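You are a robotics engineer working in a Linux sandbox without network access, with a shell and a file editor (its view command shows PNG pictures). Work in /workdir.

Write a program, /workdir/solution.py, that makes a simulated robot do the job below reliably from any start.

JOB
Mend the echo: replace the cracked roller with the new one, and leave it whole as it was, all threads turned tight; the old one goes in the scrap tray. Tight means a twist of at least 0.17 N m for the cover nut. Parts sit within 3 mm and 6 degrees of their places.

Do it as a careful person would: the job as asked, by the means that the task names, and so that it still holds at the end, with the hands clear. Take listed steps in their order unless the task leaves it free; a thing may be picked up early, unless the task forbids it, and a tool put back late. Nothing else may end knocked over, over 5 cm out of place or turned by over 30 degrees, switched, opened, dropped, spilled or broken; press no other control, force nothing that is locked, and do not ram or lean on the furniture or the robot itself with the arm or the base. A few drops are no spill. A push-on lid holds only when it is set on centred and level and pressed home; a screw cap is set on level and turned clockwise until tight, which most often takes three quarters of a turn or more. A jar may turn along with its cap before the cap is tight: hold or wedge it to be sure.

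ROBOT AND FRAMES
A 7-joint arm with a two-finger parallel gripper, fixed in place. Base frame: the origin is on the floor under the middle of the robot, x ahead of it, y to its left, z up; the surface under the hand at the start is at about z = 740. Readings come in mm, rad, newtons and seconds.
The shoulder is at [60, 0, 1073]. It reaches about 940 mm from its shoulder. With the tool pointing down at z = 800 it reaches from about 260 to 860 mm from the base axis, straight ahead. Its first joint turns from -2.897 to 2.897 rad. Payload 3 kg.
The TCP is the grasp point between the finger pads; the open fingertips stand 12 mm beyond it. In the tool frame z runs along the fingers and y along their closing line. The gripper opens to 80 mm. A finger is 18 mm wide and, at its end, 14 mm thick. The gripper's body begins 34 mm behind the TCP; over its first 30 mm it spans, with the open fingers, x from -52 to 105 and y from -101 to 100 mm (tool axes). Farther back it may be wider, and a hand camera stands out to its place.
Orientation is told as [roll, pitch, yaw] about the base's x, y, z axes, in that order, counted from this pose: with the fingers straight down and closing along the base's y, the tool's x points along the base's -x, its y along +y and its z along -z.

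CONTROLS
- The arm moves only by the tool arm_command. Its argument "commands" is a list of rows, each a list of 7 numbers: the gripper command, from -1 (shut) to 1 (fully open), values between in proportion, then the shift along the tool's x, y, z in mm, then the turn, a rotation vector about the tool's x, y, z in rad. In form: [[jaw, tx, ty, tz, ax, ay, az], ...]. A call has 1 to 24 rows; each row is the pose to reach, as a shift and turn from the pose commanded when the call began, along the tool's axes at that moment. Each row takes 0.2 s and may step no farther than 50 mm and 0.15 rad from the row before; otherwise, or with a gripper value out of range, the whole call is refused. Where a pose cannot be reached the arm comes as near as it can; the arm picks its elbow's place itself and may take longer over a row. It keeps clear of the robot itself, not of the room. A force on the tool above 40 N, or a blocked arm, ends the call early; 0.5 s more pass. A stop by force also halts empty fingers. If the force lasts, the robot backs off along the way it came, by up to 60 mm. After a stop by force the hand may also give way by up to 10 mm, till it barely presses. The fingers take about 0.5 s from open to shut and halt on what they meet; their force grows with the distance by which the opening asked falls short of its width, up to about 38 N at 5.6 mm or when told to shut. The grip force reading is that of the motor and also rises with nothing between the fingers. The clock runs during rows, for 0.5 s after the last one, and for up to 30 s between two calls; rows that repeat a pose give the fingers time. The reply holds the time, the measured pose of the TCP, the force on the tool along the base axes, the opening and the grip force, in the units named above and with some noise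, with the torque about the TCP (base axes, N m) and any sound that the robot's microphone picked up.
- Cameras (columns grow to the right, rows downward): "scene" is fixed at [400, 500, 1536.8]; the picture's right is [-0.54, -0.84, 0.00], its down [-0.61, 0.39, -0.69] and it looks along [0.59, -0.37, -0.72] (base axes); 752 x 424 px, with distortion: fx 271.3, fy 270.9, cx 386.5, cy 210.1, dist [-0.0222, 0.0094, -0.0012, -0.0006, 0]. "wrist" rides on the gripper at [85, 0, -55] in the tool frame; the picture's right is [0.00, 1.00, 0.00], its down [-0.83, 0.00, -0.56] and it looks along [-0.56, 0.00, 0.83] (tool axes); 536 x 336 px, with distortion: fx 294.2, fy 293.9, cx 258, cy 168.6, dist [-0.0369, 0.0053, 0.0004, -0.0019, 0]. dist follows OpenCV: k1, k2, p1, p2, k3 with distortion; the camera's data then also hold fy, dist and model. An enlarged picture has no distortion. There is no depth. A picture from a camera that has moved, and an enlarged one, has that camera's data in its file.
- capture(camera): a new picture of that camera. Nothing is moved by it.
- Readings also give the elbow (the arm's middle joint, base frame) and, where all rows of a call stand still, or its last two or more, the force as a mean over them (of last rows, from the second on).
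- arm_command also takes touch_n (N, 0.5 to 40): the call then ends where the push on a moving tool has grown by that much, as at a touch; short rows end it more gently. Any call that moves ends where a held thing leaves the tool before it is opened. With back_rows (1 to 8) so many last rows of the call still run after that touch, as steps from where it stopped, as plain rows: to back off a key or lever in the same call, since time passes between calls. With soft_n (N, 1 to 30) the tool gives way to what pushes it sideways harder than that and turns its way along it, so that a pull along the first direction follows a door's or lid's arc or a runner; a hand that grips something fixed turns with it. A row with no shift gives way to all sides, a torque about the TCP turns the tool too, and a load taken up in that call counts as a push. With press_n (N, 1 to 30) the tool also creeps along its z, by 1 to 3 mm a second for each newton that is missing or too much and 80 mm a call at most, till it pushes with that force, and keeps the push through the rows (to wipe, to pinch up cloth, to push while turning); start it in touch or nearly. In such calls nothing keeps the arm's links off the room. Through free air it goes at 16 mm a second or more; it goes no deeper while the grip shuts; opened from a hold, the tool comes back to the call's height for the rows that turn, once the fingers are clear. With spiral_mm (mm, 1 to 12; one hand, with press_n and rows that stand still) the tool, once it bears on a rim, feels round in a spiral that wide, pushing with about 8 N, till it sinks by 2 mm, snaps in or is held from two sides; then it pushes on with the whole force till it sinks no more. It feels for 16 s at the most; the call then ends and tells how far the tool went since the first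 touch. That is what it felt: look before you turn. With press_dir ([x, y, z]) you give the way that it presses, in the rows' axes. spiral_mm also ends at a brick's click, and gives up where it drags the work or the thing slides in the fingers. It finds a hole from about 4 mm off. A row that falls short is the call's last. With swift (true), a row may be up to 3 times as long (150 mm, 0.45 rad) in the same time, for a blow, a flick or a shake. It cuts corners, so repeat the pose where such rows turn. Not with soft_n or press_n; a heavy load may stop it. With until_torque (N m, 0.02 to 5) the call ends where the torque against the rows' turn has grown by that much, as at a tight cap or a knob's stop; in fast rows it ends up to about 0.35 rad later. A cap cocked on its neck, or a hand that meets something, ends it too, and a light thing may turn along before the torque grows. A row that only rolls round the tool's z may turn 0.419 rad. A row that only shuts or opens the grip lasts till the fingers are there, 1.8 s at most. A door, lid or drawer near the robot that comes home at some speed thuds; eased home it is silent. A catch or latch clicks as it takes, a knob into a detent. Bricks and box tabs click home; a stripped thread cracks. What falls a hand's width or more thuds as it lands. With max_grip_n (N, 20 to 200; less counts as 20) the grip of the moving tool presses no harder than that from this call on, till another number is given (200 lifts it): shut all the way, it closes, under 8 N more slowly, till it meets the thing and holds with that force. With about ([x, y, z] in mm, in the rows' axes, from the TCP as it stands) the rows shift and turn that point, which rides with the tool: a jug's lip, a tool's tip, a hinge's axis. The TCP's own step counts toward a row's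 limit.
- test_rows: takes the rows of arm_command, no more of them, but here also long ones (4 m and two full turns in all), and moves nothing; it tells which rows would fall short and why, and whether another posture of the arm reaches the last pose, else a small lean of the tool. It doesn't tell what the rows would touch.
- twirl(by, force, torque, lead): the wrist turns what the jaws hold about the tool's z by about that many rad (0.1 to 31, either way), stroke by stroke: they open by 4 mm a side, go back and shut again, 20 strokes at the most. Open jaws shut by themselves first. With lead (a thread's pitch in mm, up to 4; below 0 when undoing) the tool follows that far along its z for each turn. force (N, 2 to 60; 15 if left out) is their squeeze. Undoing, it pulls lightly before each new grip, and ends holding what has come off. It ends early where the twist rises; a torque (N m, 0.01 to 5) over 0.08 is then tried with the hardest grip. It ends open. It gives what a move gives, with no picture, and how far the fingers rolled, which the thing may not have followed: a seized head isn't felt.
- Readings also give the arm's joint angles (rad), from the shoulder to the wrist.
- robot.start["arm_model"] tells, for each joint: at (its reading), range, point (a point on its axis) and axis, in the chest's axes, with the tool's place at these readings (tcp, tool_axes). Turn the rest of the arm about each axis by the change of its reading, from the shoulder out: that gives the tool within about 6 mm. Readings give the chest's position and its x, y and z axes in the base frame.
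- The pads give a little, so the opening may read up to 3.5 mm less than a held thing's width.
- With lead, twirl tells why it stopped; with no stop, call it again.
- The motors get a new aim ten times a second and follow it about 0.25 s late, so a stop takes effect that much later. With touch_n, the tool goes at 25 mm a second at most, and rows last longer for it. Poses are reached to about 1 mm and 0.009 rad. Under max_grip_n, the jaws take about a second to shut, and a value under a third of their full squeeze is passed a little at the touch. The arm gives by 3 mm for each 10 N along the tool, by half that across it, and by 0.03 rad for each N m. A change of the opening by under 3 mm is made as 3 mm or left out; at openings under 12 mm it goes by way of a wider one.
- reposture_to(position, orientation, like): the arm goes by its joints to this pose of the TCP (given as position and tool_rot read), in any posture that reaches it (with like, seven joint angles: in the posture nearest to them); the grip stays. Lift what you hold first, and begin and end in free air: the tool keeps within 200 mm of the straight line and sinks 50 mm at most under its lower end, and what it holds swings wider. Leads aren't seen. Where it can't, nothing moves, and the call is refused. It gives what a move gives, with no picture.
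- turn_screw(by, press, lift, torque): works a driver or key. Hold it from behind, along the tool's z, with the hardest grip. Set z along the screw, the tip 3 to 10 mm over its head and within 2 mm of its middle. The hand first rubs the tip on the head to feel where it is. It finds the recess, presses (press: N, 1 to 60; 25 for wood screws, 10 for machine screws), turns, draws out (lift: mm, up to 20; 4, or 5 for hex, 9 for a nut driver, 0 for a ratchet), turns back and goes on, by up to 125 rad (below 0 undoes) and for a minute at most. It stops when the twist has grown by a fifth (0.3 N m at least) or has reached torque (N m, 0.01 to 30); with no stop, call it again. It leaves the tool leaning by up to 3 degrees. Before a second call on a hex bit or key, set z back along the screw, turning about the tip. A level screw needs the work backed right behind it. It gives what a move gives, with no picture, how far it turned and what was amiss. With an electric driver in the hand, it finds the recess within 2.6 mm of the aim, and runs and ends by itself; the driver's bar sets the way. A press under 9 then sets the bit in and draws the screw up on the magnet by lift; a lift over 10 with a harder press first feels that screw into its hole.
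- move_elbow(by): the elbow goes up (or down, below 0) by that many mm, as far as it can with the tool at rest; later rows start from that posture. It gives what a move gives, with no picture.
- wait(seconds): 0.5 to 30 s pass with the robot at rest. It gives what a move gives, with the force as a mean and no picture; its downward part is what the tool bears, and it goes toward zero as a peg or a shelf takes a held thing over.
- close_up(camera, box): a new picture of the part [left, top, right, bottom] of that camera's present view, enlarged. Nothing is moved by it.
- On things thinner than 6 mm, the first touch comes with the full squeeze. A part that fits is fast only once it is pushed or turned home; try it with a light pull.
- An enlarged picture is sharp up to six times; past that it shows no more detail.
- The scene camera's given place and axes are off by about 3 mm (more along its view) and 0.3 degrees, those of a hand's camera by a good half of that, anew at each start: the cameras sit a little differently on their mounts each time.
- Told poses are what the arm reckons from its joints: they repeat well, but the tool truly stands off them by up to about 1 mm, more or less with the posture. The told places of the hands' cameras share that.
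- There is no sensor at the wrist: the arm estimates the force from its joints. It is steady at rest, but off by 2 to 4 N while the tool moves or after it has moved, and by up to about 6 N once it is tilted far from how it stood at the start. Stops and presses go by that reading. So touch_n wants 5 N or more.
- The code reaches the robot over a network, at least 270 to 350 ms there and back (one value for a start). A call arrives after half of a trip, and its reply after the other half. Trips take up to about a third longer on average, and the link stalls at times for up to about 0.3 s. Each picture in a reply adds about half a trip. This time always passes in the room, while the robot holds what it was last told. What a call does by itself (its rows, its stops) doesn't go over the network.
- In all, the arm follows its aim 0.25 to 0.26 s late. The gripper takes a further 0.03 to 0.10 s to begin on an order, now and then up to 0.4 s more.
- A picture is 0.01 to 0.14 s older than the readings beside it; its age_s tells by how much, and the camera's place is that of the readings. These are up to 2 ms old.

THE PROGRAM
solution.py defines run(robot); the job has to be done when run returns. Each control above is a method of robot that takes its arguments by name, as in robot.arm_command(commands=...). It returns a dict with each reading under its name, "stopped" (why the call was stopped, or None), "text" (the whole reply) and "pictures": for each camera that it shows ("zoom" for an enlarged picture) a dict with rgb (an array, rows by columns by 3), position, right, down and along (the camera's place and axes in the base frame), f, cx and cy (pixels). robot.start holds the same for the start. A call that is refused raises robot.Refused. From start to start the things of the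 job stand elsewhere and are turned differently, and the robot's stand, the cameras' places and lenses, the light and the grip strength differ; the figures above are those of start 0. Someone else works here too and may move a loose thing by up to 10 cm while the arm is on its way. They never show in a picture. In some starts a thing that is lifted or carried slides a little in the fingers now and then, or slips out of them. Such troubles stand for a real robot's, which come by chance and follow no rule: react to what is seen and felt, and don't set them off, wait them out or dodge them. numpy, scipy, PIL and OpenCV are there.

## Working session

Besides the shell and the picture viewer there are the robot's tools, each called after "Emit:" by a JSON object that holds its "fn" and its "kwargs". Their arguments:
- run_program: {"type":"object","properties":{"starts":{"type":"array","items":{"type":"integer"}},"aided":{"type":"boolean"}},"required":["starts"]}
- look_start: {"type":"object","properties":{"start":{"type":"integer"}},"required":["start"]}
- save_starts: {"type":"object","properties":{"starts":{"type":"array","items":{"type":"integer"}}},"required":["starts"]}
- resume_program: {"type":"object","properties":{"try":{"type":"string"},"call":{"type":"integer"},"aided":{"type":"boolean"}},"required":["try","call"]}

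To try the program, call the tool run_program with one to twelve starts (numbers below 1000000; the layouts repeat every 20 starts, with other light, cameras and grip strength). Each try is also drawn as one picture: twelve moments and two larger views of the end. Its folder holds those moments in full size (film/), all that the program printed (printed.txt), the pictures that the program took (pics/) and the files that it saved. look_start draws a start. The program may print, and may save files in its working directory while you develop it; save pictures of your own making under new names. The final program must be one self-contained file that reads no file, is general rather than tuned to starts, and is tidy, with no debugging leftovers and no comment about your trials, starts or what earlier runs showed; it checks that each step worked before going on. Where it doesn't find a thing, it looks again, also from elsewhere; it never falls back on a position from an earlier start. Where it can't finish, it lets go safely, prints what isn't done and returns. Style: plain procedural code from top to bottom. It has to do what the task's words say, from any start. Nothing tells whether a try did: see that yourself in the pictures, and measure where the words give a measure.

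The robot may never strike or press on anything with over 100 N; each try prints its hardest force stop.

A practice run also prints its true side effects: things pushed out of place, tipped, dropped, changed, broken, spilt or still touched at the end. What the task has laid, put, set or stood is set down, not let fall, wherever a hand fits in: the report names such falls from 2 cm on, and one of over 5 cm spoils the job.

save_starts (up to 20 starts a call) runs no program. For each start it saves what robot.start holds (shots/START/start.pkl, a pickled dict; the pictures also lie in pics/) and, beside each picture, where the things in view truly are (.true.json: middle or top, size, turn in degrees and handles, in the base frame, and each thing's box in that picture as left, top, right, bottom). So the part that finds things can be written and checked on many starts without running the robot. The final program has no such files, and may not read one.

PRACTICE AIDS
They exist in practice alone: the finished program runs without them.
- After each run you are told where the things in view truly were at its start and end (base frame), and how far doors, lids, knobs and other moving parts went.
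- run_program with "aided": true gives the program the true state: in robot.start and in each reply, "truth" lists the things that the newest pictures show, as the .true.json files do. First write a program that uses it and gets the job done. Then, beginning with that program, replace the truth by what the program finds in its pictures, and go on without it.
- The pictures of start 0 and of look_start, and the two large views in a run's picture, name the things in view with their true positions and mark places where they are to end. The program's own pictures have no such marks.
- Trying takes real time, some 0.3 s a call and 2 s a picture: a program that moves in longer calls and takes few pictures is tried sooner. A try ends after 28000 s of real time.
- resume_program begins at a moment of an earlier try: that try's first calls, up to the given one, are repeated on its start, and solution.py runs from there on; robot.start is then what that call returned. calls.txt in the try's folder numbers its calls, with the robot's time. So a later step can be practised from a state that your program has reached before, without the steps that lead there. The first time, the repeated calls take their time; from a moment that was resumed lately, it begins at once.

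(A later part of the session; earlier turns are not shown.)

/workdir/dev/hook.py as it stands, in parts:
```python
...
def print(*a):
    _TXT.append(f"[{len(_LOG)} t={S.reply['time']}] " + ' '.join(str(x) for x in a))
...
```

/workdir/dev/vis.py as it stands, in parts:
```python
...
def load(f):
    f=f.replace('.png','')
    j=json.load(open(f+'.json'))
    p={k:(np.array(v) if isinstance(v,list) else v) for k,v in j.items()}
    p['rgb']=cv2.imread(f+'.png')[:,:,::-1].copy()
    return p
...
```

```bash
cd /workdir; for s in 22 39; do echo == $s; cut -c1-260 runs/016_start$s/log.txt; done
```

```text
== 22
[19 t=32.5] calibrated [623.56 157.99  -0.77] [ 1.38 -0.33 -2.79 -0.   -0.    0.  ] 0.8827646544181977
[22 t=40.4]   echo [ 0.01  0.04 -0.02] 0.9 111
[22 t=40.4]   measure cover nut 0.74 0.66 [ 0.06 -0.16  0.  ] [ 0.06 -0.16  0.  ]
[48 t=117.2] nut off after 12
[53 t=123.0]    !! take_nut_off>park>set_down>move>send stopped in row 2: the force on the tool changed by as much as was asked; the commanded pose now lies on the ro None [516.1, 434.2, 754.9] 
[53 t=126.1]   set down cover nut [ 0.54  0.21 -0.4 ]
[58 t=135.6]   echo [-0.41  0.15  0.16] 0.91 74
[58 t=135.6]   measure cover nut 0.76 0.76 [ 0.3  -0.12  0.  ] [ 0.3  -0.12  0.  ]
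[84 t=214.3]    !! take_nut_off>is_fast>move>send stopped in row 1: the force on the tool changed by as much as was asked; the commanded pose now lies on the ro None [677.4, 70.9, 857.2] 
[87 t=223.2] nut off after 13
[92 t=229.6]    !! take_nut_off>park>set_down>move>send stopped in row 2: the force on the tool changed by as much as was asked; the commanded pose now lies on the ro None [680.6, -103.5, 755.2] 
[92 t=232.6]   set down cover nut [-2.96  2.51 -0.7 ]
[97 t=240.7]   echo [ 2.27 -2.81 -0.  ] 0.81 90
[97 t=240.7]   measure head cover 0.76 0.7 [-2.3   2.55  0.  ] [-0.3  -0.45  0.  ]
[107 t=258.6]    !! park>set_down>move>send stopped in row 2: the force on the tool changed by as much as was asked; the commanded pose now lies on the ro None [503.1, -22.1, 754.9] 
[107 t=261.5]   set down head cover [-0.37 -0.18 -0.2 ]
[112 t=268.7]   echo [-2.61  2.57  0.  ] 0.89 114
[113 t=268.7]   measure roller cap 0.72 0.6 [-0.05 -0.29  0.  ] [-0.05 -0.29  0.  ]
[117 t=276.1]    !! take_off>rise>move>send None pop [630.6, 115.1, 845.5] 
[122 t=282.9]    !! park>set_down>move>send stopped in row 2: the force on the tool changed by as much as was asked; the commanded pose now lies on the ro None [420.5, 134.1, 753.7] 
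[122 t=285.9]   set down roller cap [1.16 0.23 0.1 ]
[127 t=292.0]   echo [ 0.07  0.02 -0.04] 0.8 99
[128 t=292.0]   measure cracked roller 0.82 0.64 [ 0.   -0.23  0.  ] [ 0.   -0.23  0.  ]
[134 t=302.0] tray (np.float64(4.53300889913634), np.float64(2.356194490192345), np.float64(792.8294677734375), np.float64(38.328880310058594), np.float64(758.0))
[137 t=306.9]   tray namespace(middle=array([794.75,  31.2 ]), yaw=np.float64(0.7853981633974483), area=11556.0, whole=True) namespace(middle=array([804.83,  26.33]), yaw=np.float64(0.7853981633974483), area=10998.0, whole=True)
[137 t=306.9] tray (np.float64(4.080155734023518), np.float64(2.356194490192345), np.float64(794.7544555664062), np.float64(31.201656341552734), np.float64(758.0))
[140 t=310.2]    !! scrap>set_down>move>send stopped in row 2: the force on the tool changed by as much as was asked; the commanded pose now lies on the ro None [794.0, 28.9, 757.9] 
[140 t=313.4]   set down cracked roller [-0.9  -2.15 -0.3 ]
[142 t=316.4] pick new roller [503.56  97.99 754.  ] 0.57 -0.35
[147 t=322.1]   measure new roller 0.94 0.75 [-0.34  1.03  0.  ] [-0.34  0.03  0.  ]
[155 t=336.6]    !! park>set_down>move>send stopped in row 2: the force on the tool changed by as much as was asked; the commanded pose now lies on the ro None [383.3, 207.6, 756.6] 
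[155 t=339.7]   set down new roller [ 0.23  1.58 -0.1 ]
[157 t=342.8] pick new roller [383.13 207.55 754.  ] -0.13 0.0
[161 t=345.8]   measure new roller 0.96 0.71 [0.23 0.18 0.  ] [0.23 0.18 0.  ]
[169 t=359.4]   echo [ 0.14 -0.34 -0.12] 0.83 62
[172 t=362.5]   over new roller [ 0.26  0.95 -1.5 ] -0.004860866227321292 [0.01 0.  ]
[173 t=362.5]    !! put_on>steer>move>send stopped in row 1: the force on the tool changed by as much as was asked; the commanded pose now lies on the ro None [630.4, 113.9, 818.1] 
[173 t=364.8]   touch [-0.34 -0.05 -0.1 ]
[174 t=366.1] pick roller cap [420.72 134.23 752.  ] 0.17 0.0
[179 t=371.1]   measure roller cap 0.89 0.64 [0.18 0.27 0.  ] [0.18 0.27 0.  ]
[187 t=384.1]   echo [-0.28  0.29 -0.02] 0.87 60
[190 t=387.3]   over roller cap [-0.19 -0.41 -0.3 ] -0.005860866227321182 [0. 0.]
[191 t=387.3]    !! put_on>steer>move>send stopped in row 1: the force on the tool changed by as much as was asked; the commanded pose now lies on the ro None [631.4, 114.4, 833.9] 
[191 t=388.9]   touch [ 0.51 -0.31  0.8 ]
[192 t=388.9]    !! put_on>send stopped in row 4: it sank and bears again, or is held from two sides; the commanded pose is now the measured o snap [631.6, 114.7, 832.8] 
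[192 t=393.8]   spiral [ 0.71 -0.01 -0.3 ]  of: [3.316, -2.793]
the tool went since the first touch: [0.4, 0.1, -0.8]
chest position: [-0.0, -0.2, 1073.0]
chest axes: [[1.0, 0.0, 0.0], [0.0, 1.0, 0.0], [0.0, 0.0, 1.0]]
heard: snap
stopped in row 4: it sank and bears again, or is held from two sides; the commanded pose is now the measured one
[193 t=394.9] pick head cover [503.16 -22.19 760.  ] -0.72 0.0
[196 t=399.5]   measure head cover 0.71 0.67 [ 1.68 -2.18  0.  ] [-0.32 -0.18 -0.  ]
[205 t=417.9]   echo [-0.1  -0.17 -0.47] 0.62 43
[207 t=420.7]   over head cover [ 0.6   0.06 -0.3 ] -0.0009424258411927511 [0. 0.]
[208 t=420.7]    !! put_on>steer>move>send stopped in row 1: the force on the tool changed by as much as was asked; the commanded pose now lies on the ro None [605.7, 139.5, 831.4] 
[208 t=422.5]   touch [ 0.2  -0.04  0.5 ]
[209 t=423.7] pick cover nut [516.1 434.2 755. ] 0.37 0.0
[214 t=430.4]   measure cover nut 0.77 0.6 [-0.62  0.38  0.  ] [ 0.38  0.38 -0.  ]
[222 t=443.5]   echo [0.29 0.07 0.61] 0.89 72
[225 t=446.6]   over cover nut [ 0.2  -0.04  0.2 ] -0.0019113460215751665 [-0. -0.]
[226 t=446.6]    !! screw_on>put_on>steer>move>send stopped in row 1: the force on the tool changed by as much as was asked; the commanded pose now lies on the ro None [535.4, 208.7, 856.1] 
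[226 t=448.2]   touch [ 0.7   0.06 -0.4 ]
[227 t=451.2]   stroke 1 [0.13, 0.13, 0.08] [3.5, -3.7, -2.6] 
[229 t=457.7]   stroke 2 [0.06, 0.08, 0.01] [5.4, -2.9, 0.8] 
[231 t=464.2]   stroke 3 [0.27, 0.14, 0.0] [3.0, -4.9, -1.6] 
[233 t=470.5]   stroke 4 [0.18, 0.2, 0.02] [4.8, -5.3, -0.9] 
[235 t=476.4]   stroke 5 [0.1, 0.16, 0.09] [4.4, -4.9, -1.4] 
[237 t=482.9]   stroke 6 [0.17, -0.01, 0.04] [2.9, -4.0, -0.1] 
[239 t=489.5]   stroke 7 [0.31, 0.1, 0.07] [4.0, -6.3, -0.1] 
[241 t=496.0]   stroke 8 [0.1, 0.0, 0.02] [3.2, -4.1, -1.4] 
[243 t=502.3]   stroke 9 [0.24, 0.23, 0.09] [6.3, -2.7, -1.6] 
[245 t=508.9]   stroke 10 [0.41, -0.09, 0.0] [2.8, -6.6, -1.1] 
[251 t=515.4]   stroke 11 [0.24, 0.1, 0.1] [4.4, -5.6, 0.2] -0.12
[256 t=524.4]      free -0.02
[261 t=532.8]   stroke 12 [0.25, 0.09, -0.02] [3.8, -5.5, -2.2] 0.02
[266 t=541.7]      free 0.09
[271 t=550.1]   stroke 13 [0.17, 0.03, 0.21] [3.4, -0.9, 0.1] -0.24
[276 t=558.4]      free -0.09
[281 t=566.8]   stroke 14 [0.19, 0.17, 0.28] [-0.7, -3.2, -0.2] -0.28
[286 t=575.1]      free -0.09
[291 t=583.5]   stroke 15 [0.04, 0.45, 0.23] [3.0, -0.3, -2.2] -0.08
[296 t=591.8]      free -0.12
[301 t=600.2]   stroke 16 [0.08, 0.36, 0.28] [-1.6, -1.0, 1.2] -0.21
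[306 t=609.1]      free -0.16
[308 t=615.7] pick cover nut [ 680.6 -103.5  755. ] 0.41 0.0
[312 t=621.4]   measure cover nut 0.78 0.55 [1.86 0.71 0.  ] [-0.14 -0.29 -0.  ]
[320 t=635.0]   echo [-0.6  -0.3   0.17] 1.0 71
[323 t=638.1]   over cover nut [-0.06 -0.18  0.4 ] 0.0043684934232279815 [-0.  0.]
[324 t=638.1]    !! screw_on>put_on>steer>move>send stopped in row 1: the force on the tool changed by as much as was asked; the commanded pose now lies on the ro None [676.0, 71.0, 856.1] 
[324 t=639.7]   touch [ 0.24  0.02 -0.2 ]
[325 t=642.8]   stroke 1 [0.31, 0.13, 0.22] [-1.6, -0.7, 2.9] 
[327 t=649.6]   stroke 2 [0.38, 0.02, 0.07] [3.3, -5.6, -1.1] 
[329 t=655.5]   stroke 3 [0.19, 0.15, 0.01] [0.0, -3.9, -0.9] 
[331 t=661.6]   stroke 4 [0.35, 0.06, 0.17] [2.6, -5.2, -1.0] 
[333 t=667.4]   stroke 5 [0.27, 0.28, -0.01] [5.5, -5.4, -0.7] 
[335 t=674.0]   stroke 6 [0.17, 0.15, 0.02] [1.1, -3.7, -1.6] 
[337 t=680.2]   stroke 7 [0.22, 0.17, 0.09] [1.0, -4.5, -0.9] 
[339 t=686.7]   stroke 8 [0.32, 0.25, 0.19] [1.1, -5.4, -2.0] 
[341 t=692.9]   stroke 9 [0.13, 0.19, -0.01] [4.5, -4.3, -1.0] 
[343 t=699.2]   stroke 10 [0.18, -0.13, 0.11] [2.3, -5.5, -0.4] 
[349 t=706.0]   stroke 11 [0.16, 0.17, 0.09] [4.3, -4.9, -0.3] -0.1
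[354 t=714.8]      free 0.01
[359 t=723.1]   stroke 12 [0.22, 0.14, 0.08] [3.2, -6.1, -2.3] -0.07
[364 t=732.0]      free 0.02
[369 t=740.4]   stroke 13 [0.33, 0.01, 0.1] [-3.5, -3.5, -0.6] 0.08
[374 t=748.8]      free -0.0
[379 t=757.3]   stroke 14 [0.18, 0.2, 0.11] [-1.7, -3.0, -0.5] -0.04
[384 t=765.5]      free -0.09
[389 t=774.0]   stroke 15 [0.12, 0.18, 0.18] [-1.5, -2.4, -2.1] -0.11
[394 t=782.6]      free -0.05
[399 t=791.0]   stroke 16 [0.23, 0.14, 0.16] [-2.6, -2.4, 0.5] -0.0
[404 t=799.1]      free 0.05
== 39
[19 t=32.5] calibrated [747.11 236.57  -0.88] [-0.7   0.41 -1.12  0.   -0.    0.  ] 0.823271130625686
[22 t=40.2]   echo [-0.17  0.06 -0.1 ] 0.84 98
[22 t=40.2]   measure cover nut 0.73 0.75 [ 0.24 -0.39  0.  ] [0.24 0.61 0.  ]
[48 t=119.5] nut off after 12
[53 t=125.9]    !! take_nut_off>park>set_down>move>send stopped in row 2: the force on the tool changed by as much as was asked; the commanded pose now lies on the ro None [543.3, 213.1, 755.1] 
[53 t=129.0]   set down cover nut [ 0.19  0.53 -0.6 ]
[58 t=136.7]   echo [0.08 0.32 0.17] 0.91 73
[58 t=136.7]   measure cover nut 0.7 0.73 [ 0.32 -0.46  0.  ] [0.32 0.54 0.  ]
[84 t=212.4] nut off after 12
[89 t=218.3]    !! take_nut_off>park>set_down>move>send stopped in row 2: the force on the tool changed by as much as was asked; the commanded pose now lies on the ro None [698.2, 19.3, 754.3] 
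[89 t=221.4]   set down cover nut [-0.91 -1.27 -0.1 ]
[94 t=229.2]   echo [-0.58 -1.13 -0.35] 0.84 94
[94 t=229.2]   measure head cover 0.79 0.73 [-0.4   0.01  0.  ] [-0.4   0.01 -0.01]
[103 t=244.6]    !! park>set_down>move>send stopped in row 2: the force on the tool changed by as much as was asked; the commanded pose now lies on the ro None [520.2, 370.4, 755.4] 
[103 t=247.7]   set down head cover [ 0.93  1.55 -0.4 ]
[108 t=254.2]   echo [0.22 0.2  0.01] 0.82 105
[109 t=254.2]   measure roller cap 0.75 0.66 [0.07 0.   0.  ] [0.07 0.   0.  ]
[113 t=261.3]    !! take_off>rise>move>send None pop [750.6, 192.0, 845.9] 
[118 t=268.6]    !! park>set_down>move>send stopped in row 2: the force on the tool changed by as much as was asked; the commanded pose now lies on the ro None [628.0, -15.3, 754.3] 
[118 t=271.6]   set down roller cap [1.14 0.19 0.3 ]
[123 t=278.0]   echo [-0.02 -0.17 -0.04] 0.79 96
[124 t=278.0]   measure cracked roller 0.85 0.77 [-0.12 -0.1   0.  ] [-0.12 -0.1   0.  ]
[130 t=288.1] tray (np.float64(0.34447535104591587), np.float64(0.8018984270765499), np.float64(582.4058837890625), np.float64(90.88407897949219), np.float64(758.0))
[133 t=292.3]   tray namespace(middle=array([582.77,  97.43]), yaw=np.float64(0.2782996514782511), area=11236.5, whole=True) namespace(middle=array([582.41,  90.88]), yaw=np.float64(0.2782996514782511), area=11614.5, whole=True)
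[133 t=292.3] tray (np.float64(0.3264618309367876), np.float64(0.8018984270765499), np.float64(582.769775390625), np.float64(97.42919921875), np.float64(758.0))
[136 t=295.5]    !! scrap>set_down>move>send stopped in row 2: the force on the tool changed by as much as was asked; the commanded pose now lies on the ro None [582.4, 97.2, 758.8] 
[136 t=298.6]   set down cracked roller [-0.2  -0.06 -0.4 ]
[138 t=301.3] pick new roller [452.11 199.07 754.  ] 0.4 0.0
[142 t=304.5]   measure new roller 0.94 0.78 [1.71 0.57 0.  ] [-0.29 -0.43  0.  ]
[150 t=318.6]   echo [-0.02  0.09 -0.02] 0.81 61
[153 t=321.8]   over new roller [ 0.11  0.07 -1.  ] -0.0009027193564201674 [0. 0.]
[154 t=321.8]    !! put_on>steer>move>send stopped in row 1: the force on the tool changed by as much as was asked; the commanded pose now lies on the ro None [749.8, 191.9, 818.8] 
[154 t=324.2]   touch [ 0.11 -0.03 -0.2 ]
[155 t=325.4] pick roller cap [628.24 -15.23 752.  ] 0.38 0.0
[160 t=330.3]   measure roller cap 0.92 0.63 [ 0.09 -0.02  0.  ] [ 0.09 -0.02 -0.  ]
[168 t=343.9]   echo [ 0.01 -0.15 -0.01] 0.9 62
[171 t=347.2]   over roller cap [-0.18  0.42 -0.1 ] 0.002097280643579502 [0.01 0.01]
[172 t=347.2]    !! put_on>steer>move>send stopped in row 1: the force on the tool changed by as much as was asked; the commanded pose now lies on the ro snap [750.1, 191.6, 832.4] 
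[172 t=348.8]   touch [ 0.52 -0.08 -0.4 ]
[173 t=348.8]    !! put_on>send stopped in row 4: it sank and bears again, or is held from two sides; the commanded pose is now the measured o None [750.0, 191.5, 832.3] 
[173 t=353.8]   spiral [ 0.42 -0.18 -0.5 ] he tool's z of: [2.793, -3.665]
the tool went since the first touch: [-0.1, -0.1, 0.0]
chest position: [-0.1, -0.2, 1073.2]
chest axes: [[1.0, 0.0, 0.0], [0.0, 1.0, 0.0], [0.0, 0.0, 1.0]]
stopped in row 4: it sank and bears again, or is held from two sides; the commanded pose is now the measured one
[174 t=355.1] pick head cover [520.05 370.12 760.  ] 0.37 0.0
[177 t=358.9]   measure head cover 0.54 0.76 [-1.09  0.06  0.  ] [-0.09  0.06  0.  ]
[185 t=374.4]   echo [-0.14 -0.13  0.07] 0.79 55
[187 t=377.1]   over head cover [-0.8  -0.01  0.6 ] -0.0008520271821792491 [-0.  0.]
[188 t=377.1]    !! put_on>steer>move>send stopped in row 1: the force on the tool changed by as much as was asked; the commanded pose now lies on the ro None [726.7, 219.8, 846.5] 
[188 t=378.5]   touch [-0.3  -0.21 14.  ]
[189 t=378.5]    !! put_on>send stopped in row 4: it sank and bears again, or is held from two sides; the commanded pose is now the measured o None [727.5, 219.4, 832.8] 
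[189 t=388.7]   spiral [ 0.5  -0.61  0.3 ] he tool's z of: [4.363, -2.094]
the tool went since the first touch: [0.4, -0.7, -0.3]
chest position: [-0.1, -0.2, 1073.2]
chest axes: [[1.0, 0.0, 0.0], [0.0, 1.0, 0.0], [0.0, 0.0, 1.0]]
stopped in row 4: it sank and bears again, or is held from two sides; the commanded pose is now the measured one
[190 t=389.9] pick cover nut [543.3 213.1 755. ] 0.38 0.0
[195 t=395.8]   measure cover nut 0.81 0.63 [0.08 0.69 0.  ] [ 0.08 -0.31  0.  ]
[203 t=409.2]   echo [ 0.16  0.09 -0.01] 0.88 74
[206 t=412.5]   over cover nut [-0.56  0.41  0.1 ] 0.004763102316481138 [-0.  0.]
[207 t=412.5]    !! screw_on>put_on>steer>move>send stopped in row 1: the force on the tool changed by as much as was asked; the commanded pose now lies on the ro None [665.7, 295.4, 855.8] 
[207 t=414.1]   touch [ 0.44 -0.19 -0.1 ]
[208 t=417.2]   stroke 1 [-0.12, -0.22, 0.04] [-1.4, 2.6, 1.0] 
[210 t=423.6]   stroke 2 [0.09, -0.01, -0.16] [5.6, -0.5, 2.9] 
[212 t=430.1]   stroke 3 [0.23, -0.34, -0.07] [4.0, 0.2, 1.6] 
[214 t=436.7]   stroke 4 [-0.1, -0.09, -0.2] [5.3, 1.3, -0.1] 
[216 t=443.2]   stroke 5 [-0.03, -0.06, -0.17] [1.1, -1.7, 1.5] 
[218 t=449.2]   stroke 6 [0.13, 0.06, -0.08] [-0.4, 0.1, 1.0] 
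[220 t=455.3]   stroke 7 [-0.02, -0.01, -0.01] [1.9, -0.4, 0.8] 
[222 t=461.4]   stroke 8 [0.11, -0.05, -0.22] [0.4, -1.8, 1.8] 
[224 t=468.1]   stroke 9 [0.02, 0.09, 0.04] [0.9, -1.2, 0.6] 
[226 t=474.2]   stroke 10 [0.16, -0.05, -0.13] [1.9, -0.7, 1.1] 
[232 t=480.4]   stroke 11 [-0.04, 0.09, -0.12] [1.0, 0.2, 0.3] 0.1
[237 t=488.9]      free -0.02
[242 t=497.5]   stroke 12 [-0.04, -0.14, -0.12] [2.3, -0.2, 0.0] 0.12
[247 t=505.8]      free 0.1
[252 t=514.3]   stroke 13 [-0.13, 0.25, 0.14] [2.7, -0.2, 0.2] -0.12
[257 t=522.9]      free 0.12
[262 t=531.4]   stroke 14 [-0.07, -0.13, 0.13] [-3.0, 0.9, 5.2] -0.02
[267 t=539.8]      free -0.19
[272 t=548.3]   stroke 15 [-0.08, -0.43, -0.08] [-0.9, 0.4, 0.4] 0.06
[277 t=556.7]      free 0.14
[282 t=565.2]   stroke 16 [-0.12, -0.08, -0.05] [-2.7, 0.1, 1.5] 0.02
[287 t=573.7]      free 0.16
[289 t=580.4] pick cover nut [698.2  19.3 755. ] 0.58 0.0
[293 t=585.8]   measure cover nut 0.73 0.54 [-0.76 -0.08  0.  ] [ 0.24 -0.08  0.  ]
[301 t=599.4]   echo [-1.02  0.16 -0.01] 1.0 71
[304 t=602.6]   over cover nut [ 0.41 -0.78  0.4 ] 0.004145651317617904 [0. 0.]
[305 t=602.6]    !! screw_on>put_on>steer>move>send stopped in row 1: the force on the tool changed by as much as was asked; the commanded pose now lies on the ro None [789.1, 143.9, 856.3] 
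[305 t=604.2]   touch [ 0.61 -0.28  0.1 ]
[306 t=607.2]   stroke 1 [0.14, 0.04, 0.01] [0.3, 0.1, 1.1] 
[308 t=613.6]   stroke 2 [0.05, 0.03, -0.16] [3.6, 0.0, 1.0] 
[310 t=619.9]   stroke 3 [0.14, -0.03, 0.03] [1.3, -2.5, 0.5] 
[312 t=626.0]   stroke 4 [-0.04, -0.05, -0.05] [1.4, -1.8, 1.9] 
[314 t=632.7]   stroke 5 [-0.07, 0.02, 0.03] [3.1, -1.3, 1.9] 
[316 t=639.3]   stroke 6 [0.05, -0.07, 0.08] [1.7, -2.8, 0.7] 
[318 t=645.4]   stroke 7 [-0.04, -0.13, -0.15] [1.3, -1.9, 0.9] 
[320 t=651.3]   stroke 8 [0.12, -0.05, -0.23] [1.4, -2.3, 1.1] 
[322 t=657.3]   stroke 9 [0.21, 0.02, -0.01] [2.5, -2.2, 1.0] 
[324 t=663.4]   stroke 10 [0.03, -0.03, -0.11] [2.2, -1.7, 0.9] 
[330 t=669.4]   stroke 11 [0.18, -0.43, 0.0] [0.3, -2.2, 0.8] -0.01
[335 t=677.7]      free 0.05
[340 t=686.3]   stroke 12 [-0.11, -0.06, 0.08] [1.5, -1.1, 0.8] -0.01
[345 t=696.2]      free 0.09
[350 t=704.7]   stroke 13 [-0.21, -0.3, -0.06] [0.8, 3.3, 2.0] 0.05
[355 t=713.2]      free -0.04
[360 t=721.7]   stroke 14 [0.29, -0.34, -0.17] [-5.4, -3.1, 2.7] 0.2
[365 t=730.6]      free 0.13
[370 t=739.2]   stroke 15 [0.06, -0.28, -0.19] [-2.0, -3.0, 2.4] 0.24
[375 t=748.1]      free 0.17
[380 t=756.7]   stroke 16 [0.29, -0.09, -0.22] [-4.7, -2.0, 1.6] 0.28
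[385 t=765.0]      free 0.19
```

```bash
cd /workdir; for s in 23 37; do echo == $s; cut -c1-260 runs/016_start$s/log.txt; done
```

```text
== 23
[19 t=32.7] calibrated [532.03 134.16  -0.9 ] [-0.86  0.17  0.24  0.    0.    0.  ] 0.8984438984438985
[22 t=39.8]   echo [-0.14 -0.06 -0.07] 0.89 103
[22 t=39.8]   measure cover nut 0.71 0.75 [ 0.17 -0.25  0.  ] [ 0.17 -0.25  0.  ]
[48 t=116.2] nut off after 12
[54 t=125.4]    !! take_nut_off>park>set_down>move>send stopped in row 2: the force on the tool passed its limit at 40 N (the readings are from after the stop); the c None [375.3, 265.7, 755.2] 
[54 t=128.4]   set down cover nut [-0.73 -0.46  0.1 ]
[59 t=135.5]   echo [-0.17  0.25  0.05] 0.91 74
[59 t=135.5]   measure cover nut 0.72 0.82 [ 0.3  -0.41  0.  ] [ 0.3  -0.41  0.  ]
[85 t=213.3]    !! take_nut_off>is_fast>move>send stopped in row 1: the force on the tool changed by as much as was asked; the commanded pose now lies on the ro None [573.9, 41.5, 856.2] 
[88 t=221.5] nut off after 13
[93 t=226.1]    !! take_nut_off>park>set_down>move>send stopped in row 2: the force on the tool changed by as much as was asked; the commanded pose now lies on the ro None [627.7, -44.9, 755.0] 
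[93 t=229.2]   set down cover nut [-0.33  0.94 -0.2 ]
[98 t=235.1]   echo [ 3.44 -3.79  0.16] 0.91 104
[98 t=235.1]   measure head cover 0.79 0.82 [-2.92  3.33  0.  ] [0.08 0.33 0.  ]
[107 t=249.4]    !! park>set_down>move>send stopped in row 2: the force on the tool changed by as much as was asked; the commanded pose now lies on the ro None [506.6, 409.2, 755.0] 
[107 t=252.5]   set down head cover [-1.36 -0.71 -0.4 ]
[112 t=258.8]   echo [-2.93  3.51 -0.01] 0.9 113
[113 t=258.8]   measure roller cap 0.76 0.7 [ 0.06 -0.22  0.  ] [ 0.06 -0.22  0.  ]
[117 t=265.7]    !! take_off>rise>move>send None pop [535.0, 90.1, 846.5] 
[122 t=272.9]    !! park>set_down>move>send stopped in row 2: the force on the tool changed by as much as was asked; the commanded pose now lies on the ro None [663.7, 314.9, 754.4] 
[122 t=276.0]   set down roller cap [-0.43  0.64  0.2 ]
[127 t=282.1]   echo [ 0.21 -0.09 -0.  ] 0.78 94
[128 t=282.1]   measure cracked roller 0.82 0.77 [ 0.05 -0.26  0.  ] [ 0.05 -0.26  0.  ]
[134 t=291.9] tray (np.float64(0.6938042709541726), np.float64(6.544984694978735), np.float64(803.761962890625), np.float64(100.158447265625), np.float64(758.0))
[137 t=296.4]   tray namespace(middle=array([803.93,  99.94]), yaw=np.float64(0.7853981633974483), area=11178.0, whole=True) namespace(middle=array([803.76, 100.16]), yaw=np.float64(0.7853981633974483), area=11457.0, whole=True)
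[137 t=296.4] tray (np.float64(0.7409397441879536), np.float64(6.544984694978735), np.float64(803.9313354492188), np.float64(99.93707275390625), np.float64(758.0))
[140 t=299.7]    !! scrap>set_down>move>send stopped in row 2: the force on the tool changed by as much as was asked; the commanded pose now lies on the ro None [805.0, 99.2, 758.2] 
[140 t=302.7]   set down cracked roller [ 1.16 -0.71 -0.2 ]
[142 t=305.4] pick new roller [677.03 239.16 754.  ] 3.21 0.0
[147 t=313.4]   measure new roller 0.96 0.85 [-1.06 -1.39  0.  ] [-0.06 -0.39  0.  ]
[150 t=321.5] Not done: no hold on new roller 0.0
== 37
[20 t=30.9] calibrated [174.73 463.35   0.8 ] [-2.5  -0.21  4.21 -0.   -0.    0.  ] 0.882303132938188
[23 t=38.4]   echo [-0.16  0.08  0.05] 0.95 115
[23 t=38.4]   measure cover nut 0.78 0.7 [-0.31 -0.14  0.  ] [-0.31 -0.14  0.  ]
[49 t=114.5] nut off after 12
[54 t=119.4]    !! take_nut_off>park>set_down>move>send stopped in row 2: the force on the tool changed by as much as was asked; the commanded pose now lies on the ro None [294.8, 343.0, 755.1] 
[54 t=122.3]   set down cover nut [ 0.07 -0.35  0.  ]
[59 t=130.4]   echo [-0.23 -0.25 -0.12] 0.86 66
[59 t=130.4]   measure cover nut 0.73 0.67 [ 0.33 -0.43  0.  ] [0.33 0.57 0.  ]
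[85 t=202.9]    !! take_nut_off>is_fast>move>send stopped in row 1: the force on the tool changed by as much as was asked; the commanded pose now lies on the ro None [260.5, 516.0, 854.7] 
[88 t=211.0] nut off after 13
[93 t=217.5]    !! take_nut_off>park>set_down>move>send stopped in row 2: the force on the tool changed by as much as was asked; the commanded pose now lies on the ro None [377.1, 355.7, 754.3] 
[93 t=220.5]   set down cover nut [-1.63  0.35 -0.4 ]
[98 t=226.6]   echo [-2.51 -3.72  0.16] 0.6 67
[98 t=226.6]   measure head cover 0.45 0.49 [3.29 3.31 0.  ] [0.29 0.31 0.  ]
[107 t=240.8]    !! park>set_down>move>send stopped in row 2: the force on the tool changed by as much as was asked; the commanded pose now lies on the ro None [9.0, 633.7, 754.0] 
[107 t=243.8]   set down head cover [ 2.11  2.44 -0.2 ]
[112 t=249.8]   echo [3.14 2.56 0.17] 0.7 93
[113 t=249.8]   measure roller cap 0.87 0.72 [0.64 0.16 0.  ] [-0.36  0.16  0.  ]
[117 t=256.3]    !! take_off>rise>move>send None pop [218.1, 470.8, 845.7] 
[122 t=262.4]    !! park>set_down>move>send stopped in row 2: the force on the tool changed by as much as was asked; the commanded pose now lies on the ro None [365.6, 426.6, 754.9] 
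[122 t=265.4]   set down roller cap [-0.7  -1.19  0.5 ]
[127 t=270.9]   echo [-0.11  0.05  0.02] 0.69 81
[128 t=270.9]   measure cracked roller 0.76 0.63 [0.74 0.22 0.  ] [-0.26  0.22  0.  ]
[134 t=280.2] tray (np.float64(1.187536519262118), np.float64(7.0685834705770345), np.float64(397.36328125), np.float64(588.2737426757812), np.float64(758.0))
[137 t=285.1]   tray namespace(middle=array([399.71, 587.83]), yaw=np.float64(1.5707963267948966), area=11155.5, whole=True) namespace(middle=array([397.36, 588.27]), yaw=np.float64(1.5707963267948966), area=10557.0, whole=True)
[137 t=285.1] tray (np.float64(1.1825560063929221), np.float64(7.0685834705770345), np.float64(399.7096252441406), np.float64(587.833740234375), np.float64(758.0))
[140 t=288.0]    !! scrap>set_down>move>send stopped in row 2: the force on the tool changed by as much as was asked; the commanded pose now lies on the ro None [399.5, 588.0, 759.2] 
[140 t=290.9]   set down cracked roller [-0.21  0.17  0.7 ]
[142 t=293.3] pick new roller [-27.77 510.85 754.  ] -1.65 0.0
[146 t=297.5]   measure new roller 0.94 0.69 [ 0.33 -0.68  0.  ] [0.33 0.32 0.  ]
[154 t=311.8]   echo [0.1  0.99 0.  ] 0.8 60
[157 t=314.6]   over new roller [ 0.46 -0.    0.3 ] -0.007378544881728288 [0. 0.]
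[158 t=314.6]    !! put_on>steer>move>send stopped in row 1: the force on the tool changed by as much as was asked; the commanded pose now lies on the ro None [216.9, 472.5, 817.4] 
[158 t=316.8]   touch [-0.44  0.1  -0.7 ]
[159 t=318.0] pick roller cap [366.03 426.16 752.  ] 1.41 0.0
[164 t=323.5]   measure roller cap 0.9 0.63 [-0.34  1.12  0.  ] [-0.34  0.12  0.  ]
[172 t=335.7]   echo [ 0.23 -0.17 -0.01] 0.88 60
[175 t=338.4]   over roller cap [ 0.39  0.4  -0.1 ] -0.003378544881728285 [-0. -0.]
[176 t=338.4]    !! put_on>steer>move>send stopped in row 1: the force on the tool changed by as much as was asked; the commanded pose now lies on the ro None [217.9, 472.1, 833.4] 
[176 t=340.0]   touch [-0.21  0.4  -0.  ]
[177 t=340.0]    !! put_on>send stopped in row 4: it sank and bears again, or is held from two sides; the commanded pose is now the measured o snap [217.6, 471.9, 832.4] 
[177 t=343.1]   spiral [-0.51  0.2  -1.  ]  z of: [3.84, -3.316]
the tool went since the first touch: [-0.5, 0.0, -0.9]
chest position: [0.1, 0.2, 1073.0]
chest axes: [[1.0, 0.0, 0.0], [0.0, 1.0, 0.0], [0.0, 0.0, 1.0]]
heard: snap
stopped in row 4: it sank and bears again, or is held from two sides; the commanded pose is now the measured one
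[178 t=344.3] pick head cover [  8.83 633.8  760.  ] 0.97 0.0
[181 t=347.8]   measure head cover 0.39 0.53 [-3.12  2.61  0.  ] [-0.12 -0.39 -0.  ]
[181 t=347.8] Not done: not seen
```

```bash
cd /workdir; cat > dev/calls.py <<'E'
import pickle,sys,numpy as np
np.set_printoptions(precision=2,suppress=True,linewidth=220)
d=pickle.load(open(f'runs/{sys.argv[1]}/log.pkl','rb'))['log']
a,b=int(sys.argv[2]),int(sys.argv[3]); key=sys.argv[4] if len(sys.argv)>4 else None
for i in range(a,min(b,len(d))):
    e=d[i]; r=e['reply']
    if e['name']=='wait': continue
    t=[(t.get('centre'),t.get('yaw'),t.get('tilt')) for t in r.get('truth',[]) if key and key in t['name']]
    if 'position' in r: print(i+1,e['stack'][-3:-1],r['time'],r['position'],r['tool_rot'],'F',r['wrist_force'],'Mz',r['moment'][2],'w',r['gripper_width'],r['grasp_force'],np.array(r['joint angles']) if not key else '',str(r['stopped'] or '')[:18],r.get('heard') or '',*t)
    else: print(i+1,e['name'],*t)
E
python3 dev/calls.py 016_start23 22 56 | cut -c1-230; python3 dev/calls.py 016_start22 322 410 nut | cut -c1-250
```

```text
23 ['steer', 'move'] 43.0 [451.8, 195.0, 869.6] [0.002, -0.002, -0.806] F [-1.9, -1.8, -1.6] Mz 0.04 w 34.9 0.0 [ 0.56  0.07 -0.1   2.61  0.01  0.46  1.26]  
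24 ['steer', 'move'] 44.5 [450.9, 195.6, 851.2] [0.002, -0.002, -0.808] F [-1.2, -2.2, -1.1] Mz 0.15 w 34.9 0.0 [ 0.68  0.12 -0.21  2.61  0.06  0.41  1.23]  
25 ['take_nut_off', 'stroke'] 47.6 [451.3, 195.4, 851.5] [0.002, 0.0, 2.335] F [-0.2, -1.7, -1.1] Mz 0.05 w 23.0 44.3 [ 0.32  0.12  0.13  2.61 -0.04  0.42 -1.84]  
26 ['take_nut_off', 'swing_back'] 50.6 [451.5, 195.2, 851.7] [-0.002, -0.001, -0.81] F [-2.0, -2.3, -2.6] Mz 0.1 w 32.0 0.1 [ 0.6   0.12 -0.13  2.61  0.04  0.42  1.25]  
27 ['take_nut_off', 'stroke'] 53.6 [450.7, 195.7, 852.4] [-0.002, 0.0, 2.344] F [-4.2, -2.5, 2.7] Mz -0.08 w 23.0 44.4 [ 0.36  0.12  0.1   2.61 -0.03  0.41 -1.86]  
28 ['take_nut_off', 'swing_back'] 56.9 [451.6, 195.2, 852.1] [0.0, -0.001, -0.81] F [-1.6, -1.3, -1.9] Mz -0.03 w 32.0 0.1 [ 0.63  0.12 -0.16  2.61  0.04  0.41  1.24]  
29 ['take_nut_off', 'stroke'] 59.9 [450.8, 195.8, 852.5] [0.0, -0.002, 2.342] F [-4.6, -0.2, 1.2] Mz -0.12 w 23.0 44.5 [ 0.38  0.12  0.08  2.61 -0.02  0.41 -1.87]  
30 ['take_nut_off', 'swing_back'] 63.2 [451.3, 195.2, 851.9] [-0.003, 0.003, -0.815] F [-1.1, -1.5, -1.1] Mz 0.19 w 32.0 0.0 [ 0.65  0.12 -0.18  2.61  0.06  0.42  1.24]  
31 ['take_nut_off', 'stroke'] 66.2 [450.9, 195.6, 852.6] [0.0, 0.003, 2.34] F [-5.1, -0.8, 0.0] Mz 0.14 w 23.0 45.5 [ 0.4   0.12  0.06  2.61 -0.03  0.41 -1.85]  
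32 ['take_nut_off', 'swing_back'] 69.3 [451.7, 194.9, 852.6] [-0.003, -0.002, -0.81] F [0.4, -0.6, -0.7] Mz 0.04 w 32.0 0.0 [ 0.66  0.12 -0.19  2.61  0.05  0.42  1.24]  
33 ['take_nut_off', 'stroke'] 72.3 [450.6, 195.7, 853.0] [0.002, -0.002, 2.34] F [-3.4, -0.6, 0.0] Mz 0.02 w 23.0 44.7 [ 0.41  0.12  0.05  2.61 -0.01  0.42 -1.87]  
34 ['take_nut_off', 'swing_back'] 75.3 [451.4, 195.0, 852.6] [-0.002, 0.002, -0.81] F [-2.2, -1.9, -1.2] Mz -0.05 w 32.0 0.0 [ 0.67  0.12 -0.2   2.61  0.06  0.42  1.23]  
35 ['take_nut_off', 'stroke'] 78.4 [451.1, 195.4, 853.4] [0.002, 0.002, 2.339] F [-4.6, -0.7, 0.0] Mz 0.0 w 23.0 44.9 [ 0.44  0.11  0.02  2.61 -0.01  0.42 -1.87]  
36 ['take_nut_off', 'swing_back'] 81.4 [451.6, 195.0, 853.3] [-0.002, -0.004, -0.808] F [-1.1, -0.7, -1.7] Mz -0.01 w 32.0 0.1 [ 0.69  0.12 -0.22  2.61  0.05  0.42  1.23]  
37 ['take_nut_off', 'stroke'] 84.5 [450.9, 195.6, 853.8] [0.002, -0.004, 2.344] F [-4.1, -0.6, -1.8] Mz -0.27 w 23.0 44.2 [ 0.34  0.11  0.12  2.61 -0.02  0.43 -1.86]  
38 ['take_nut_off', 'swing_back'] 87.5 [451.5, 195.2, 854.4] [-0.002, -0.003, -0.812] F [-1.6, -2.4, 0.4] Mz -0.07 w 32.0 0.1 [ 0.72  0.12 -0.24  2.61  0.06  0.42  1.24]  
39 ['take_nut_off', 'stroke'] 90.5 [451.0, 195.6, 854.7] [-0.002, 0.002, 2.341] F [-4.9, -0.9, 2.9] Mz -0.06 w 23.0 45.4 [ 0.37  0.11  0.09  2.61 -0.03  0.42 -1.85]  
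40 ['take_nut_off', 'swing_back'] 93.9 [451.4, 195.4, 854.5] [-0.002, 0.0, -0.813] F [-0.8, -1.3, -0.5] Mz 0.05 w 32.0 0.1 [ 0.62  0.11 -0.15  2.61  0.04  0.42  1.25]  
41 ['take_nut_off', 'stroke'] 96.9 [451.3, 195.3, 854.8] [0.002, 0.0, 2.334] F [-1.3, -1.2, 0.2] Mz 0.07 w 23.0 44.5 [ 0.3   0.11  0.16  2.61 -0.04  0.43 -1.84]  
42 ['take_nut_off', 'swing_back'] 100.0 [451.2, 195.5, 854.6] [0.0, -0.004, -0.806] F [-0.3, -1.0, -0.8] Mz 0.02 w 32.0 0.1 [ 0.67  0.11 -0.2   2.61  0.04  0.42  1.24]  
43 ['take_nut_off', 'stroke'] 103.0 [451.3, 195.5, 855.1] [0.002, -0.004, 2.332] F [-0.6, -1.3, -0.8] Mz 0.11 w 23.0 44.8 [ 0.34  0.11  0.12  2.61 -0.02  0.43 -1.85]  
44 ['take_nut_off', 'swing_back'] 106.0 [451.3, 195.2, 855.2] [0.0, -0.002, -0.806] F [0.4, -1.7, -1.7] Mz 0.0 w 32.0 0.0 [ 0.58  0.11 -0.12  2.61  0.03  0.42  1.25]  
45 ['take_nut_off', 'stroke'] 109.1 [451.0, 195.8, 855.6] [0.004, -0.004, 2.342] F [-5.0, -1.1, -0.6] Mz -0.05 w 23.0 45.1 [ 0.39  0.11  0.07  2.61 -0.02  0.43 -1.87]  
46 ['take_nut_off', 'swing_back'] 112.1 [451.2, 195.5, 855.6] [-0.002, -0.005, -0.811] F [-0.3, -1.5, -1.6] Mz 0.02 w 32.0 0.0 [ 0.63  0.11 -0.16  2.61  0.03  0.43  1.26]  
47 ['take_nut_off', 'stroke'] 115.1 [451.1, 195.5, 855.9] [0.0, -0.002, 2.336] F [-1.8, -1.8, 0.1] Mz -0.05 w 23.0 44.4 [ 0.31  0.11  0.15  2.61 -0.03  0.43 -1.85]  
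48 ['is_fast', 'move'] 116.2 [450.8, 195.5, 859.7] [0.002, -0.002, 2.333] F [-1.1, -0.3, -2.2] Mz -0.07 w 23.0 45.1 [ 0.31  0.1   0.15  2.61 -0.03  0.44 -1.85]  
49 ['rise', 'move'] 117.2 [451.3, 195.5, 878.4] [0.0, -0.002, 2.333] F [-0.9, -1.7, -1.0] Mz -0.03 w 23.0 45.1 [ 0.3   0.04  0.16  2.61 -0.01  0.49 -1.86]  
50 close_up
51 ['travel', 'move'] 122.5 [386.1, 256.7, 878.7] [-0.002, 0.0, -0.377] F [-0.6, -0.6, 0.3] Mz -0.04 w 23.0 44.6 [ 0.42 -0.01  0.24  2.68  0.01  0.47  1.04]  
52 ['travel', 'move'] 124.0 [376.1, 266.0, 878.0] [-0.003, -0.002, -0.778] F [-0.1, -1.1, -0.7] Mz -0.07 w 23.0 44.8 [ 0.43 -0.01  0.27  2.68  0.01  0.47  1.48]  
53 ['travel', 'move'] 125.4 [375.6, 266.5, 800.8] [-0.002, -0.001, -0.787] F [-1.5, -2.5, -0.8] Mz -0.01 w 23.0 45.2 [ 0.55  0.24  0.13  2.67 -0.13  0.24  1.58]  
54 ['set_down', 'move'] 128.4 [375.3, 265.7, 755.2] [-0.004, -0.001, -0.787] F [-1.4, -1.7, -0.5] Mz 0.08 w 23.0 45.1 [ 0.61  0.39  0.06  2.63 -0.18  0.13  1.62] stopped in row 2:  
55 ['let_go', 'set_grip'] 129.6 [375.5, 265.7, 755.3] [-0.002, -0.001, -0.787] F [-1.2, -1.6, -0.3] Mz 0.07 w 34.9 0.1 [ 0.61  0.39  0.06  2.63 -0.18  0.13  1.62]  
56 ['rise', 'move'] 131.2 [375.4, 265.8, 877.9] [0.003, -0.002, -0.787] F [1.1, -1.7, -1.4] Mz -0.1 w 34.9 0.0 [ 0.52 -0.02  0.18  2.69  0.    0.46  1.49]  
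323 ['steer', 'move'] 638.1 [675.7, 70.8, 865.7] [-0.002, 0.003, 1.991] F [-0.5, -0.9, -2.6] Mz 0.17 w 22.5 43.6    ([535.0, 208.0, 844.0], -82.0, 0) ([675.0, 72.0, 858.0], 131.0, 0)
324 ['steer', 'move'] 639.7 [676.0, 71.0, 856.1] [-0.001, 0.004, 1.985] F [1.0, -0.4, -0.8] Mz 0.08 w 22.5 42.9  stopped in row 1:   ([535.0, 208.0, 844.0], -82.0, 0) ([676.0, 72.0, 848.0], 131.0, 0)
325 ['screw_on', 'stroke'] 642.8 [675.4, 72.7, 855.9] [0.002, 0.005, -1.156] F [-1.6, -0.7, 2.9] Mz 0.22 w 22.5 42.7    ([535.0, 208.0, 844.0], -82.0, 0) ([676.0, 72.0, 848.0], -49.0, 0)
326 ['screw_on', 'swing_back'] 646.3 [674.9, 71.7, 856.1] [-0.002, 0.0, 1.988] F [1.9, -2.2, -0.8] Mz 0.12 w 32.5 0.0    ([535.0, 208.0, 844.0], -82.0, 0) ([676.0, 72.0, 848.0], -49.0, 0)
327 ['screw_on', 'stroke'] 649.6 [675.5, 71.1, 855.5] [0.004, 0.004, -1.161] F [3.3, -5.6, -1.1] Mz 0.07 w 22.5 43.5    ([535.0, 208.0, 844.0], -82.0, 0) ([676.0, 72.0, 848.0], 130.0, 0)
328 ['screw_on', 'swing_back'] 652.4 [674.9, 71.2, 854.8] [0.002, -0.002, 1.99] F [1.5, -0.9, -1.5] Mz 0.02 w 32.5 0.0    ([535.0, 208.0, 844.0], -82.0, 0) ([676.0, 72.0, 848.0], 130.0, 0)
329 ['screw_on', 'stroke'] 655.5 [675.5, 70.8, 854.5] [0.002, 0.003, -1.157] F [0.0, -3.9, -0.9] Mz 0.01 w 22.6 42.9    ([535.0, 208.0, 844.0], -82.0, 0) ([675.0, 71.0, 847.0], -50.0, 0)
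330 ['screw_on', 'swing_back'] 658.5 [675.1, 72.0, 855.1] [0.001, -0.008, 1.99] F [2.2, 0.2, -0.2] Mz -0.02 w 32.7 0.0    ([535.0, 208.0, 844.0], -82.0, 0) ([675.0, 71.0, 847.0], -51.0, 0)
331 ['screw_on', 'stroke'] 661.6 [675.8, 70.5, 854.5] [0.004, 0.004, -1.157] F [2.6, -5.2, -1.0] Mz 0.17 w 22.5 42.9    ([535.0, 208.0, 844.0], -82.0, 0) ([675.0, 71.0, 847.0], 129.0, 0)
332 ['screw_on', 'swing_back'] 664.4 [675.3, 72.3, 854.3] [0.0, 0.0, 1.99] F [2.6, -1.3, -1.3] Mz 0.12 w 32.5 0.1    ([535.0, 208.0, 844.0], -82.0, 0) ([675.0, 71.0, 847.0], 129.0, 0)
333 ['screw_on', 'stroke'] 667.4 [675.6, 70.3, 854.1] [0.002, 0.002, -1.161] F [5.5, -5.4, -0.7] Mz -0.01 w 22.5 43.0    ([535.0, 208.0, 844.0], -82.0, 0) ([675.0, 71.0, 846.0], -51.0, 0)
334 ['screw_on', 'swing_back'] 670.9 [674.9, 71.4, 853.9] [-0.002, -0.002, 1.991] F [1.8, -1.6, -1.2] Mz 0.05 w 32.5 0.0    ([535.0, 208.0, 844.0], -82.0, 0) ([675.0, 71.0, 846.0], -51.0, 0)
335 ['screw_on', 'stroke'] 674.0 [675.4, 70.8, 853.9] [0.002, 0.004, -1.161] F [1.1, -3.7, -1.6] Mz 0.02 w 22.5 43.3    ([535.0, 208.0, 844.0], -82.0, 0) ([675.0, 71.0, 846.0], 128.0, 0)
336 ['screw_on', 'swing_back'] 677.0 [675.5, 71.7, 853.8] [0.002, -0.005, 1.987] F [1.8, -1.0, -1.1] Mz 0.03 w 32.5 0.0    ([535.0, 208.0, 844.0], -82.0, 0) ([675.0, 71.0, 846.0], 128.0, 0)
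337 ['screw_on', 'stroke'] 680.2 [675.5, 71.1, 853.4] [0.002, 0.004, -1.161] F [1.0, -4.5, -0.9] Mz 0.09 w 22.5 42.9    ([535.0, 208.0, 844.0], -82.0, 0) ([675.0, 71.0, 846.0], -52.0, 0)
338 ['screw_on', 'swing_back'] 683.2 [675.6, 71.5, 852.9] [0.0, -0.004, 1.991] F [2.1, -2.9, 0.3] Mz 0.08 w 32.5 0.0    ([535.0, 208.0, 844.0], -82.0, 0) ([675.0, 71.0, 846.0], -52.0, 0)
339 ['screw_on', 'stroke'] 686.7 [675.5, 71.2, 852.9] [0.0, 0.005, -1.159] F [1.1, -5.4, -2.0] Mz 0.19 w 22.5 42.9    ([535.0, 208.0, 844.0], -82.0, 0) ([676.0, 71.0, 845.0], 128.0, 0)
340 ['screw_on', 'swing_back'] 689.9 [675.1, 71.8, 853.1] [0.007, -0.003, 1.99] F [1.0, -2.1, -1.3] Mz 0.05 w 32.5 0.1    ([535.0, 208.0, 844.0], -82.0, 0) ([676.0, 71.0, 845.0], 128.0, 0)
341 ['screw_on', 'stroke'] 692.9 [675.6, 70.7, 852.7] [0.004, 0.005, -1.159] F [4.5, -4.3, -1.0] Mz -0.01 w 22.5 42.9    ([535.0, 208.0, 844.0], -82.0, 0) ([675.0, 71.0, 845.0], -52.0, 0)
342 ['screw_on', 'swing_back'] 696.2 [675.7, 72.2, 852.2] [0.002, -0.002, 1.991] F [1.6, 0.3, -0.7] Mz 0.07 w 32.5 0.0    ([535.0, 208.0, 844.0], -82.0, 0) ([675.0, 71.0, 845.0], -52.0, 0)
343 ['screw_on', 'stroke'] 699.2 [675.9, 70.7, 852.2] [0.0, 0.005, -1.161] F [2.3, -5.5, -0.4] Mz 0.11 w 22.5 42.8    ([535.0, 208.0, 844.0], -82.0, 0) ([675.0, 71.0, 844.0], 128.0, 0)
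344 ['screw_on', 'swing_back'] 702.8 [675.4, 71.7, 852.6] [0.003, -0.002, 1.986] F [3.0, -1.6, 0.1] Mz 0.13 w 32.5 0.0    ([535.0, 208.0, 844.0], -82.0, 0) ([675.0, 71.0, 844.0], 127.0, 0)
345 ['screw_on', 'stroke'] 706.0 [675.7, 70.9, 852.1] [0.003, 0.002, -1.162] F [4.3, -4.9, -0.3] Mz 0.09 w 22.5 42.7    ([535.0, 208.0, 844.0], -82.0, 0) ([675.0, 71.0, 844.0], -53.0, 0)
350 ['screw_on', 'swing_back'] 714.8 [675.8, 71.5, 851.8] [-0.002, -0.002, 1.99] F [1.9, -3.4, -1.9] Mz -0.02 w 32.5 0.0    ([535.0, 208.0, 844.0], -82.0, 0) ([675.0, 71.0, 844.0], -53.0, 0)
355 ['screw_on', 'stroke'] 723.1 [675.6, 70.9, 851.5] [0.002, 0.005, -1.161] F [3.2, -6.1, -2.3] Mz 0.08 w 22.5 43.3    ([535.0, 208.0, 844.0], -82.0, 0) ([675.0, 71.0, 844.0], 128.0, 0)
360 ['screw_on', 'swing_back'] 732.0 [674.8, 71.6, 851.3] [0.002, -0.005, 1.993] F [2.0, -2.6, -1.3] Mz -0.02 w 32.5 0.0    ([535.0, 208.0, 844.0], -82.0, 0) ([675.0, 71.0, 844.0], 127.0, 0)
365 ['screw_on', 'stroke'] 740.4 [674.8, 72.1, 851.5] [0.0, 0.005, -1.157] F [-3.5, -3.5, -0.6] Mz 0.1 w 22.8 43.4    ([535.0, 208.0, 844.0], -82.0, 0) ([675.0, 71.0, 844.0], 90.0, 0)
370 ['screw_on', 'swing_back'] 748.8 [675.3, 71.9, 850.8] [0.0, -0.005, 1.993] F [2.5, -3.5, 0.3] Mz 0.01 w 31.8 0.1    ([535.0, 208.0, 844.0], -82.0, 0) ([675.0, 71.0, 844.0], 90.0, 0)
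375 ['screw_on', 'stroke'] 757.3 [675.1, 72.3, 851.5] [-0.002, 0.004, -1.154] F [-1.7, -3.0, -0.5] Mz 0.11 w 22.9 43.1    ([535.0, 208.0, 844.0], -82.0, 0) ([676.0, 71.0, 844.0], 89.0, 0)
380 ['screw_on', 'swing_back'] 765.5 [675.4, 71.8, 851.5] [0.002, -0.007, 1.993] F [1.7, -0.8, -1.6] Mz 0.09 w 31.9 0.0    ([535.0, 208.0, 844.0], -82.0, 0) ([676.0, 71.0, 844.0], 89.0, 0)
385 ['screw_on', 'stroke'] 774.0 [674.9, 72.3, 851.4] [0.0, 0.004, -1.153] F [-1.5, -2.4, -2.1] Mz 0.18 w 22.9 43.2    ([535.0, 208.0, 844.0], -82.0, 0) ([676.0, 71.0, 844.0], 89.0, 0)
390 ['screw_on', 'swing_back'] 782.6 [675.2, 71.8, 851.1] [0.001, -0.002, 1.991] F [1.1, -2.1, -1.5] Mz 0.05 w 31.9 0.0    ([535.0, 208.0, 844.0], -82.0, 0) ([676.0, 71.0, 844.0], 89.0, 0)
395 ['screw_on', 'stroke'] 791.0 [674.8, 72.4, 851.6] [-0.002, 0.004, -1.155] F [-2.6, -2.4, 0.5] Mz 0.16 w 22.9 43.3    ([535.0, 208.0, 844.0], -82.0, 0) ([675.0, 71.0, 844.0], 89.0, 0)
400 ['screw_on', 'swing_back'] 799.1 [675.7, 72.3, 850.9] [0.0, -0.006, 1.991] F [0.6, -3.3, -2.4] Mz -0.07 w 31.9 0.1    ([535.0, 208.0, 844.0], -82.0, 0) ([675.0, 71.0, 844.0], 89.0, 0)
405 ['rise', 'move'] 805.8 [675.2, 71.7, 914.5] [0.0, -0.005, 1.987] F [1.1, -2.2, -3.3] Mz 0.1 w 31.9 0.1    ([535.0, 208.0, 844.0], -82.0, 0) ([675.0, 71.0, 844.0], 89.0, 0)
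406 capture ([535.0, 208.0, 844.0], -82.0, 0) ([675.0, 71.0, 844.0], 89.0, 0)
407 ['rise', 'move'] 807.8 [675.3, 71.3, 1000.9] [0.0, -0.005, 1.988] F [2.4, -3.1, -0.1] Mz 0.05 w 31.9 0.0    ([535.0, 208.0, 844.0], -82.0, 0) ([675.0, 71.0, 844.0], 89.0, 0)
408 ['travel', 'move'] 810.5 [622.3, 157.4, 1000.3] [0.004, -0.005, 0.793] F [1.1, -1.0, -1.7] Mz 0.15 w 31.9 0.0    ([535.0, 208.0, 844.0], -82.0, 0) ([675.0, 71.0, 844.0], 89.0, 0)
409 capture ([535.0, 208.0, 844.0], -82.0, 0) ([675.0, 71.0, 844.0], 89.0, 0)
```

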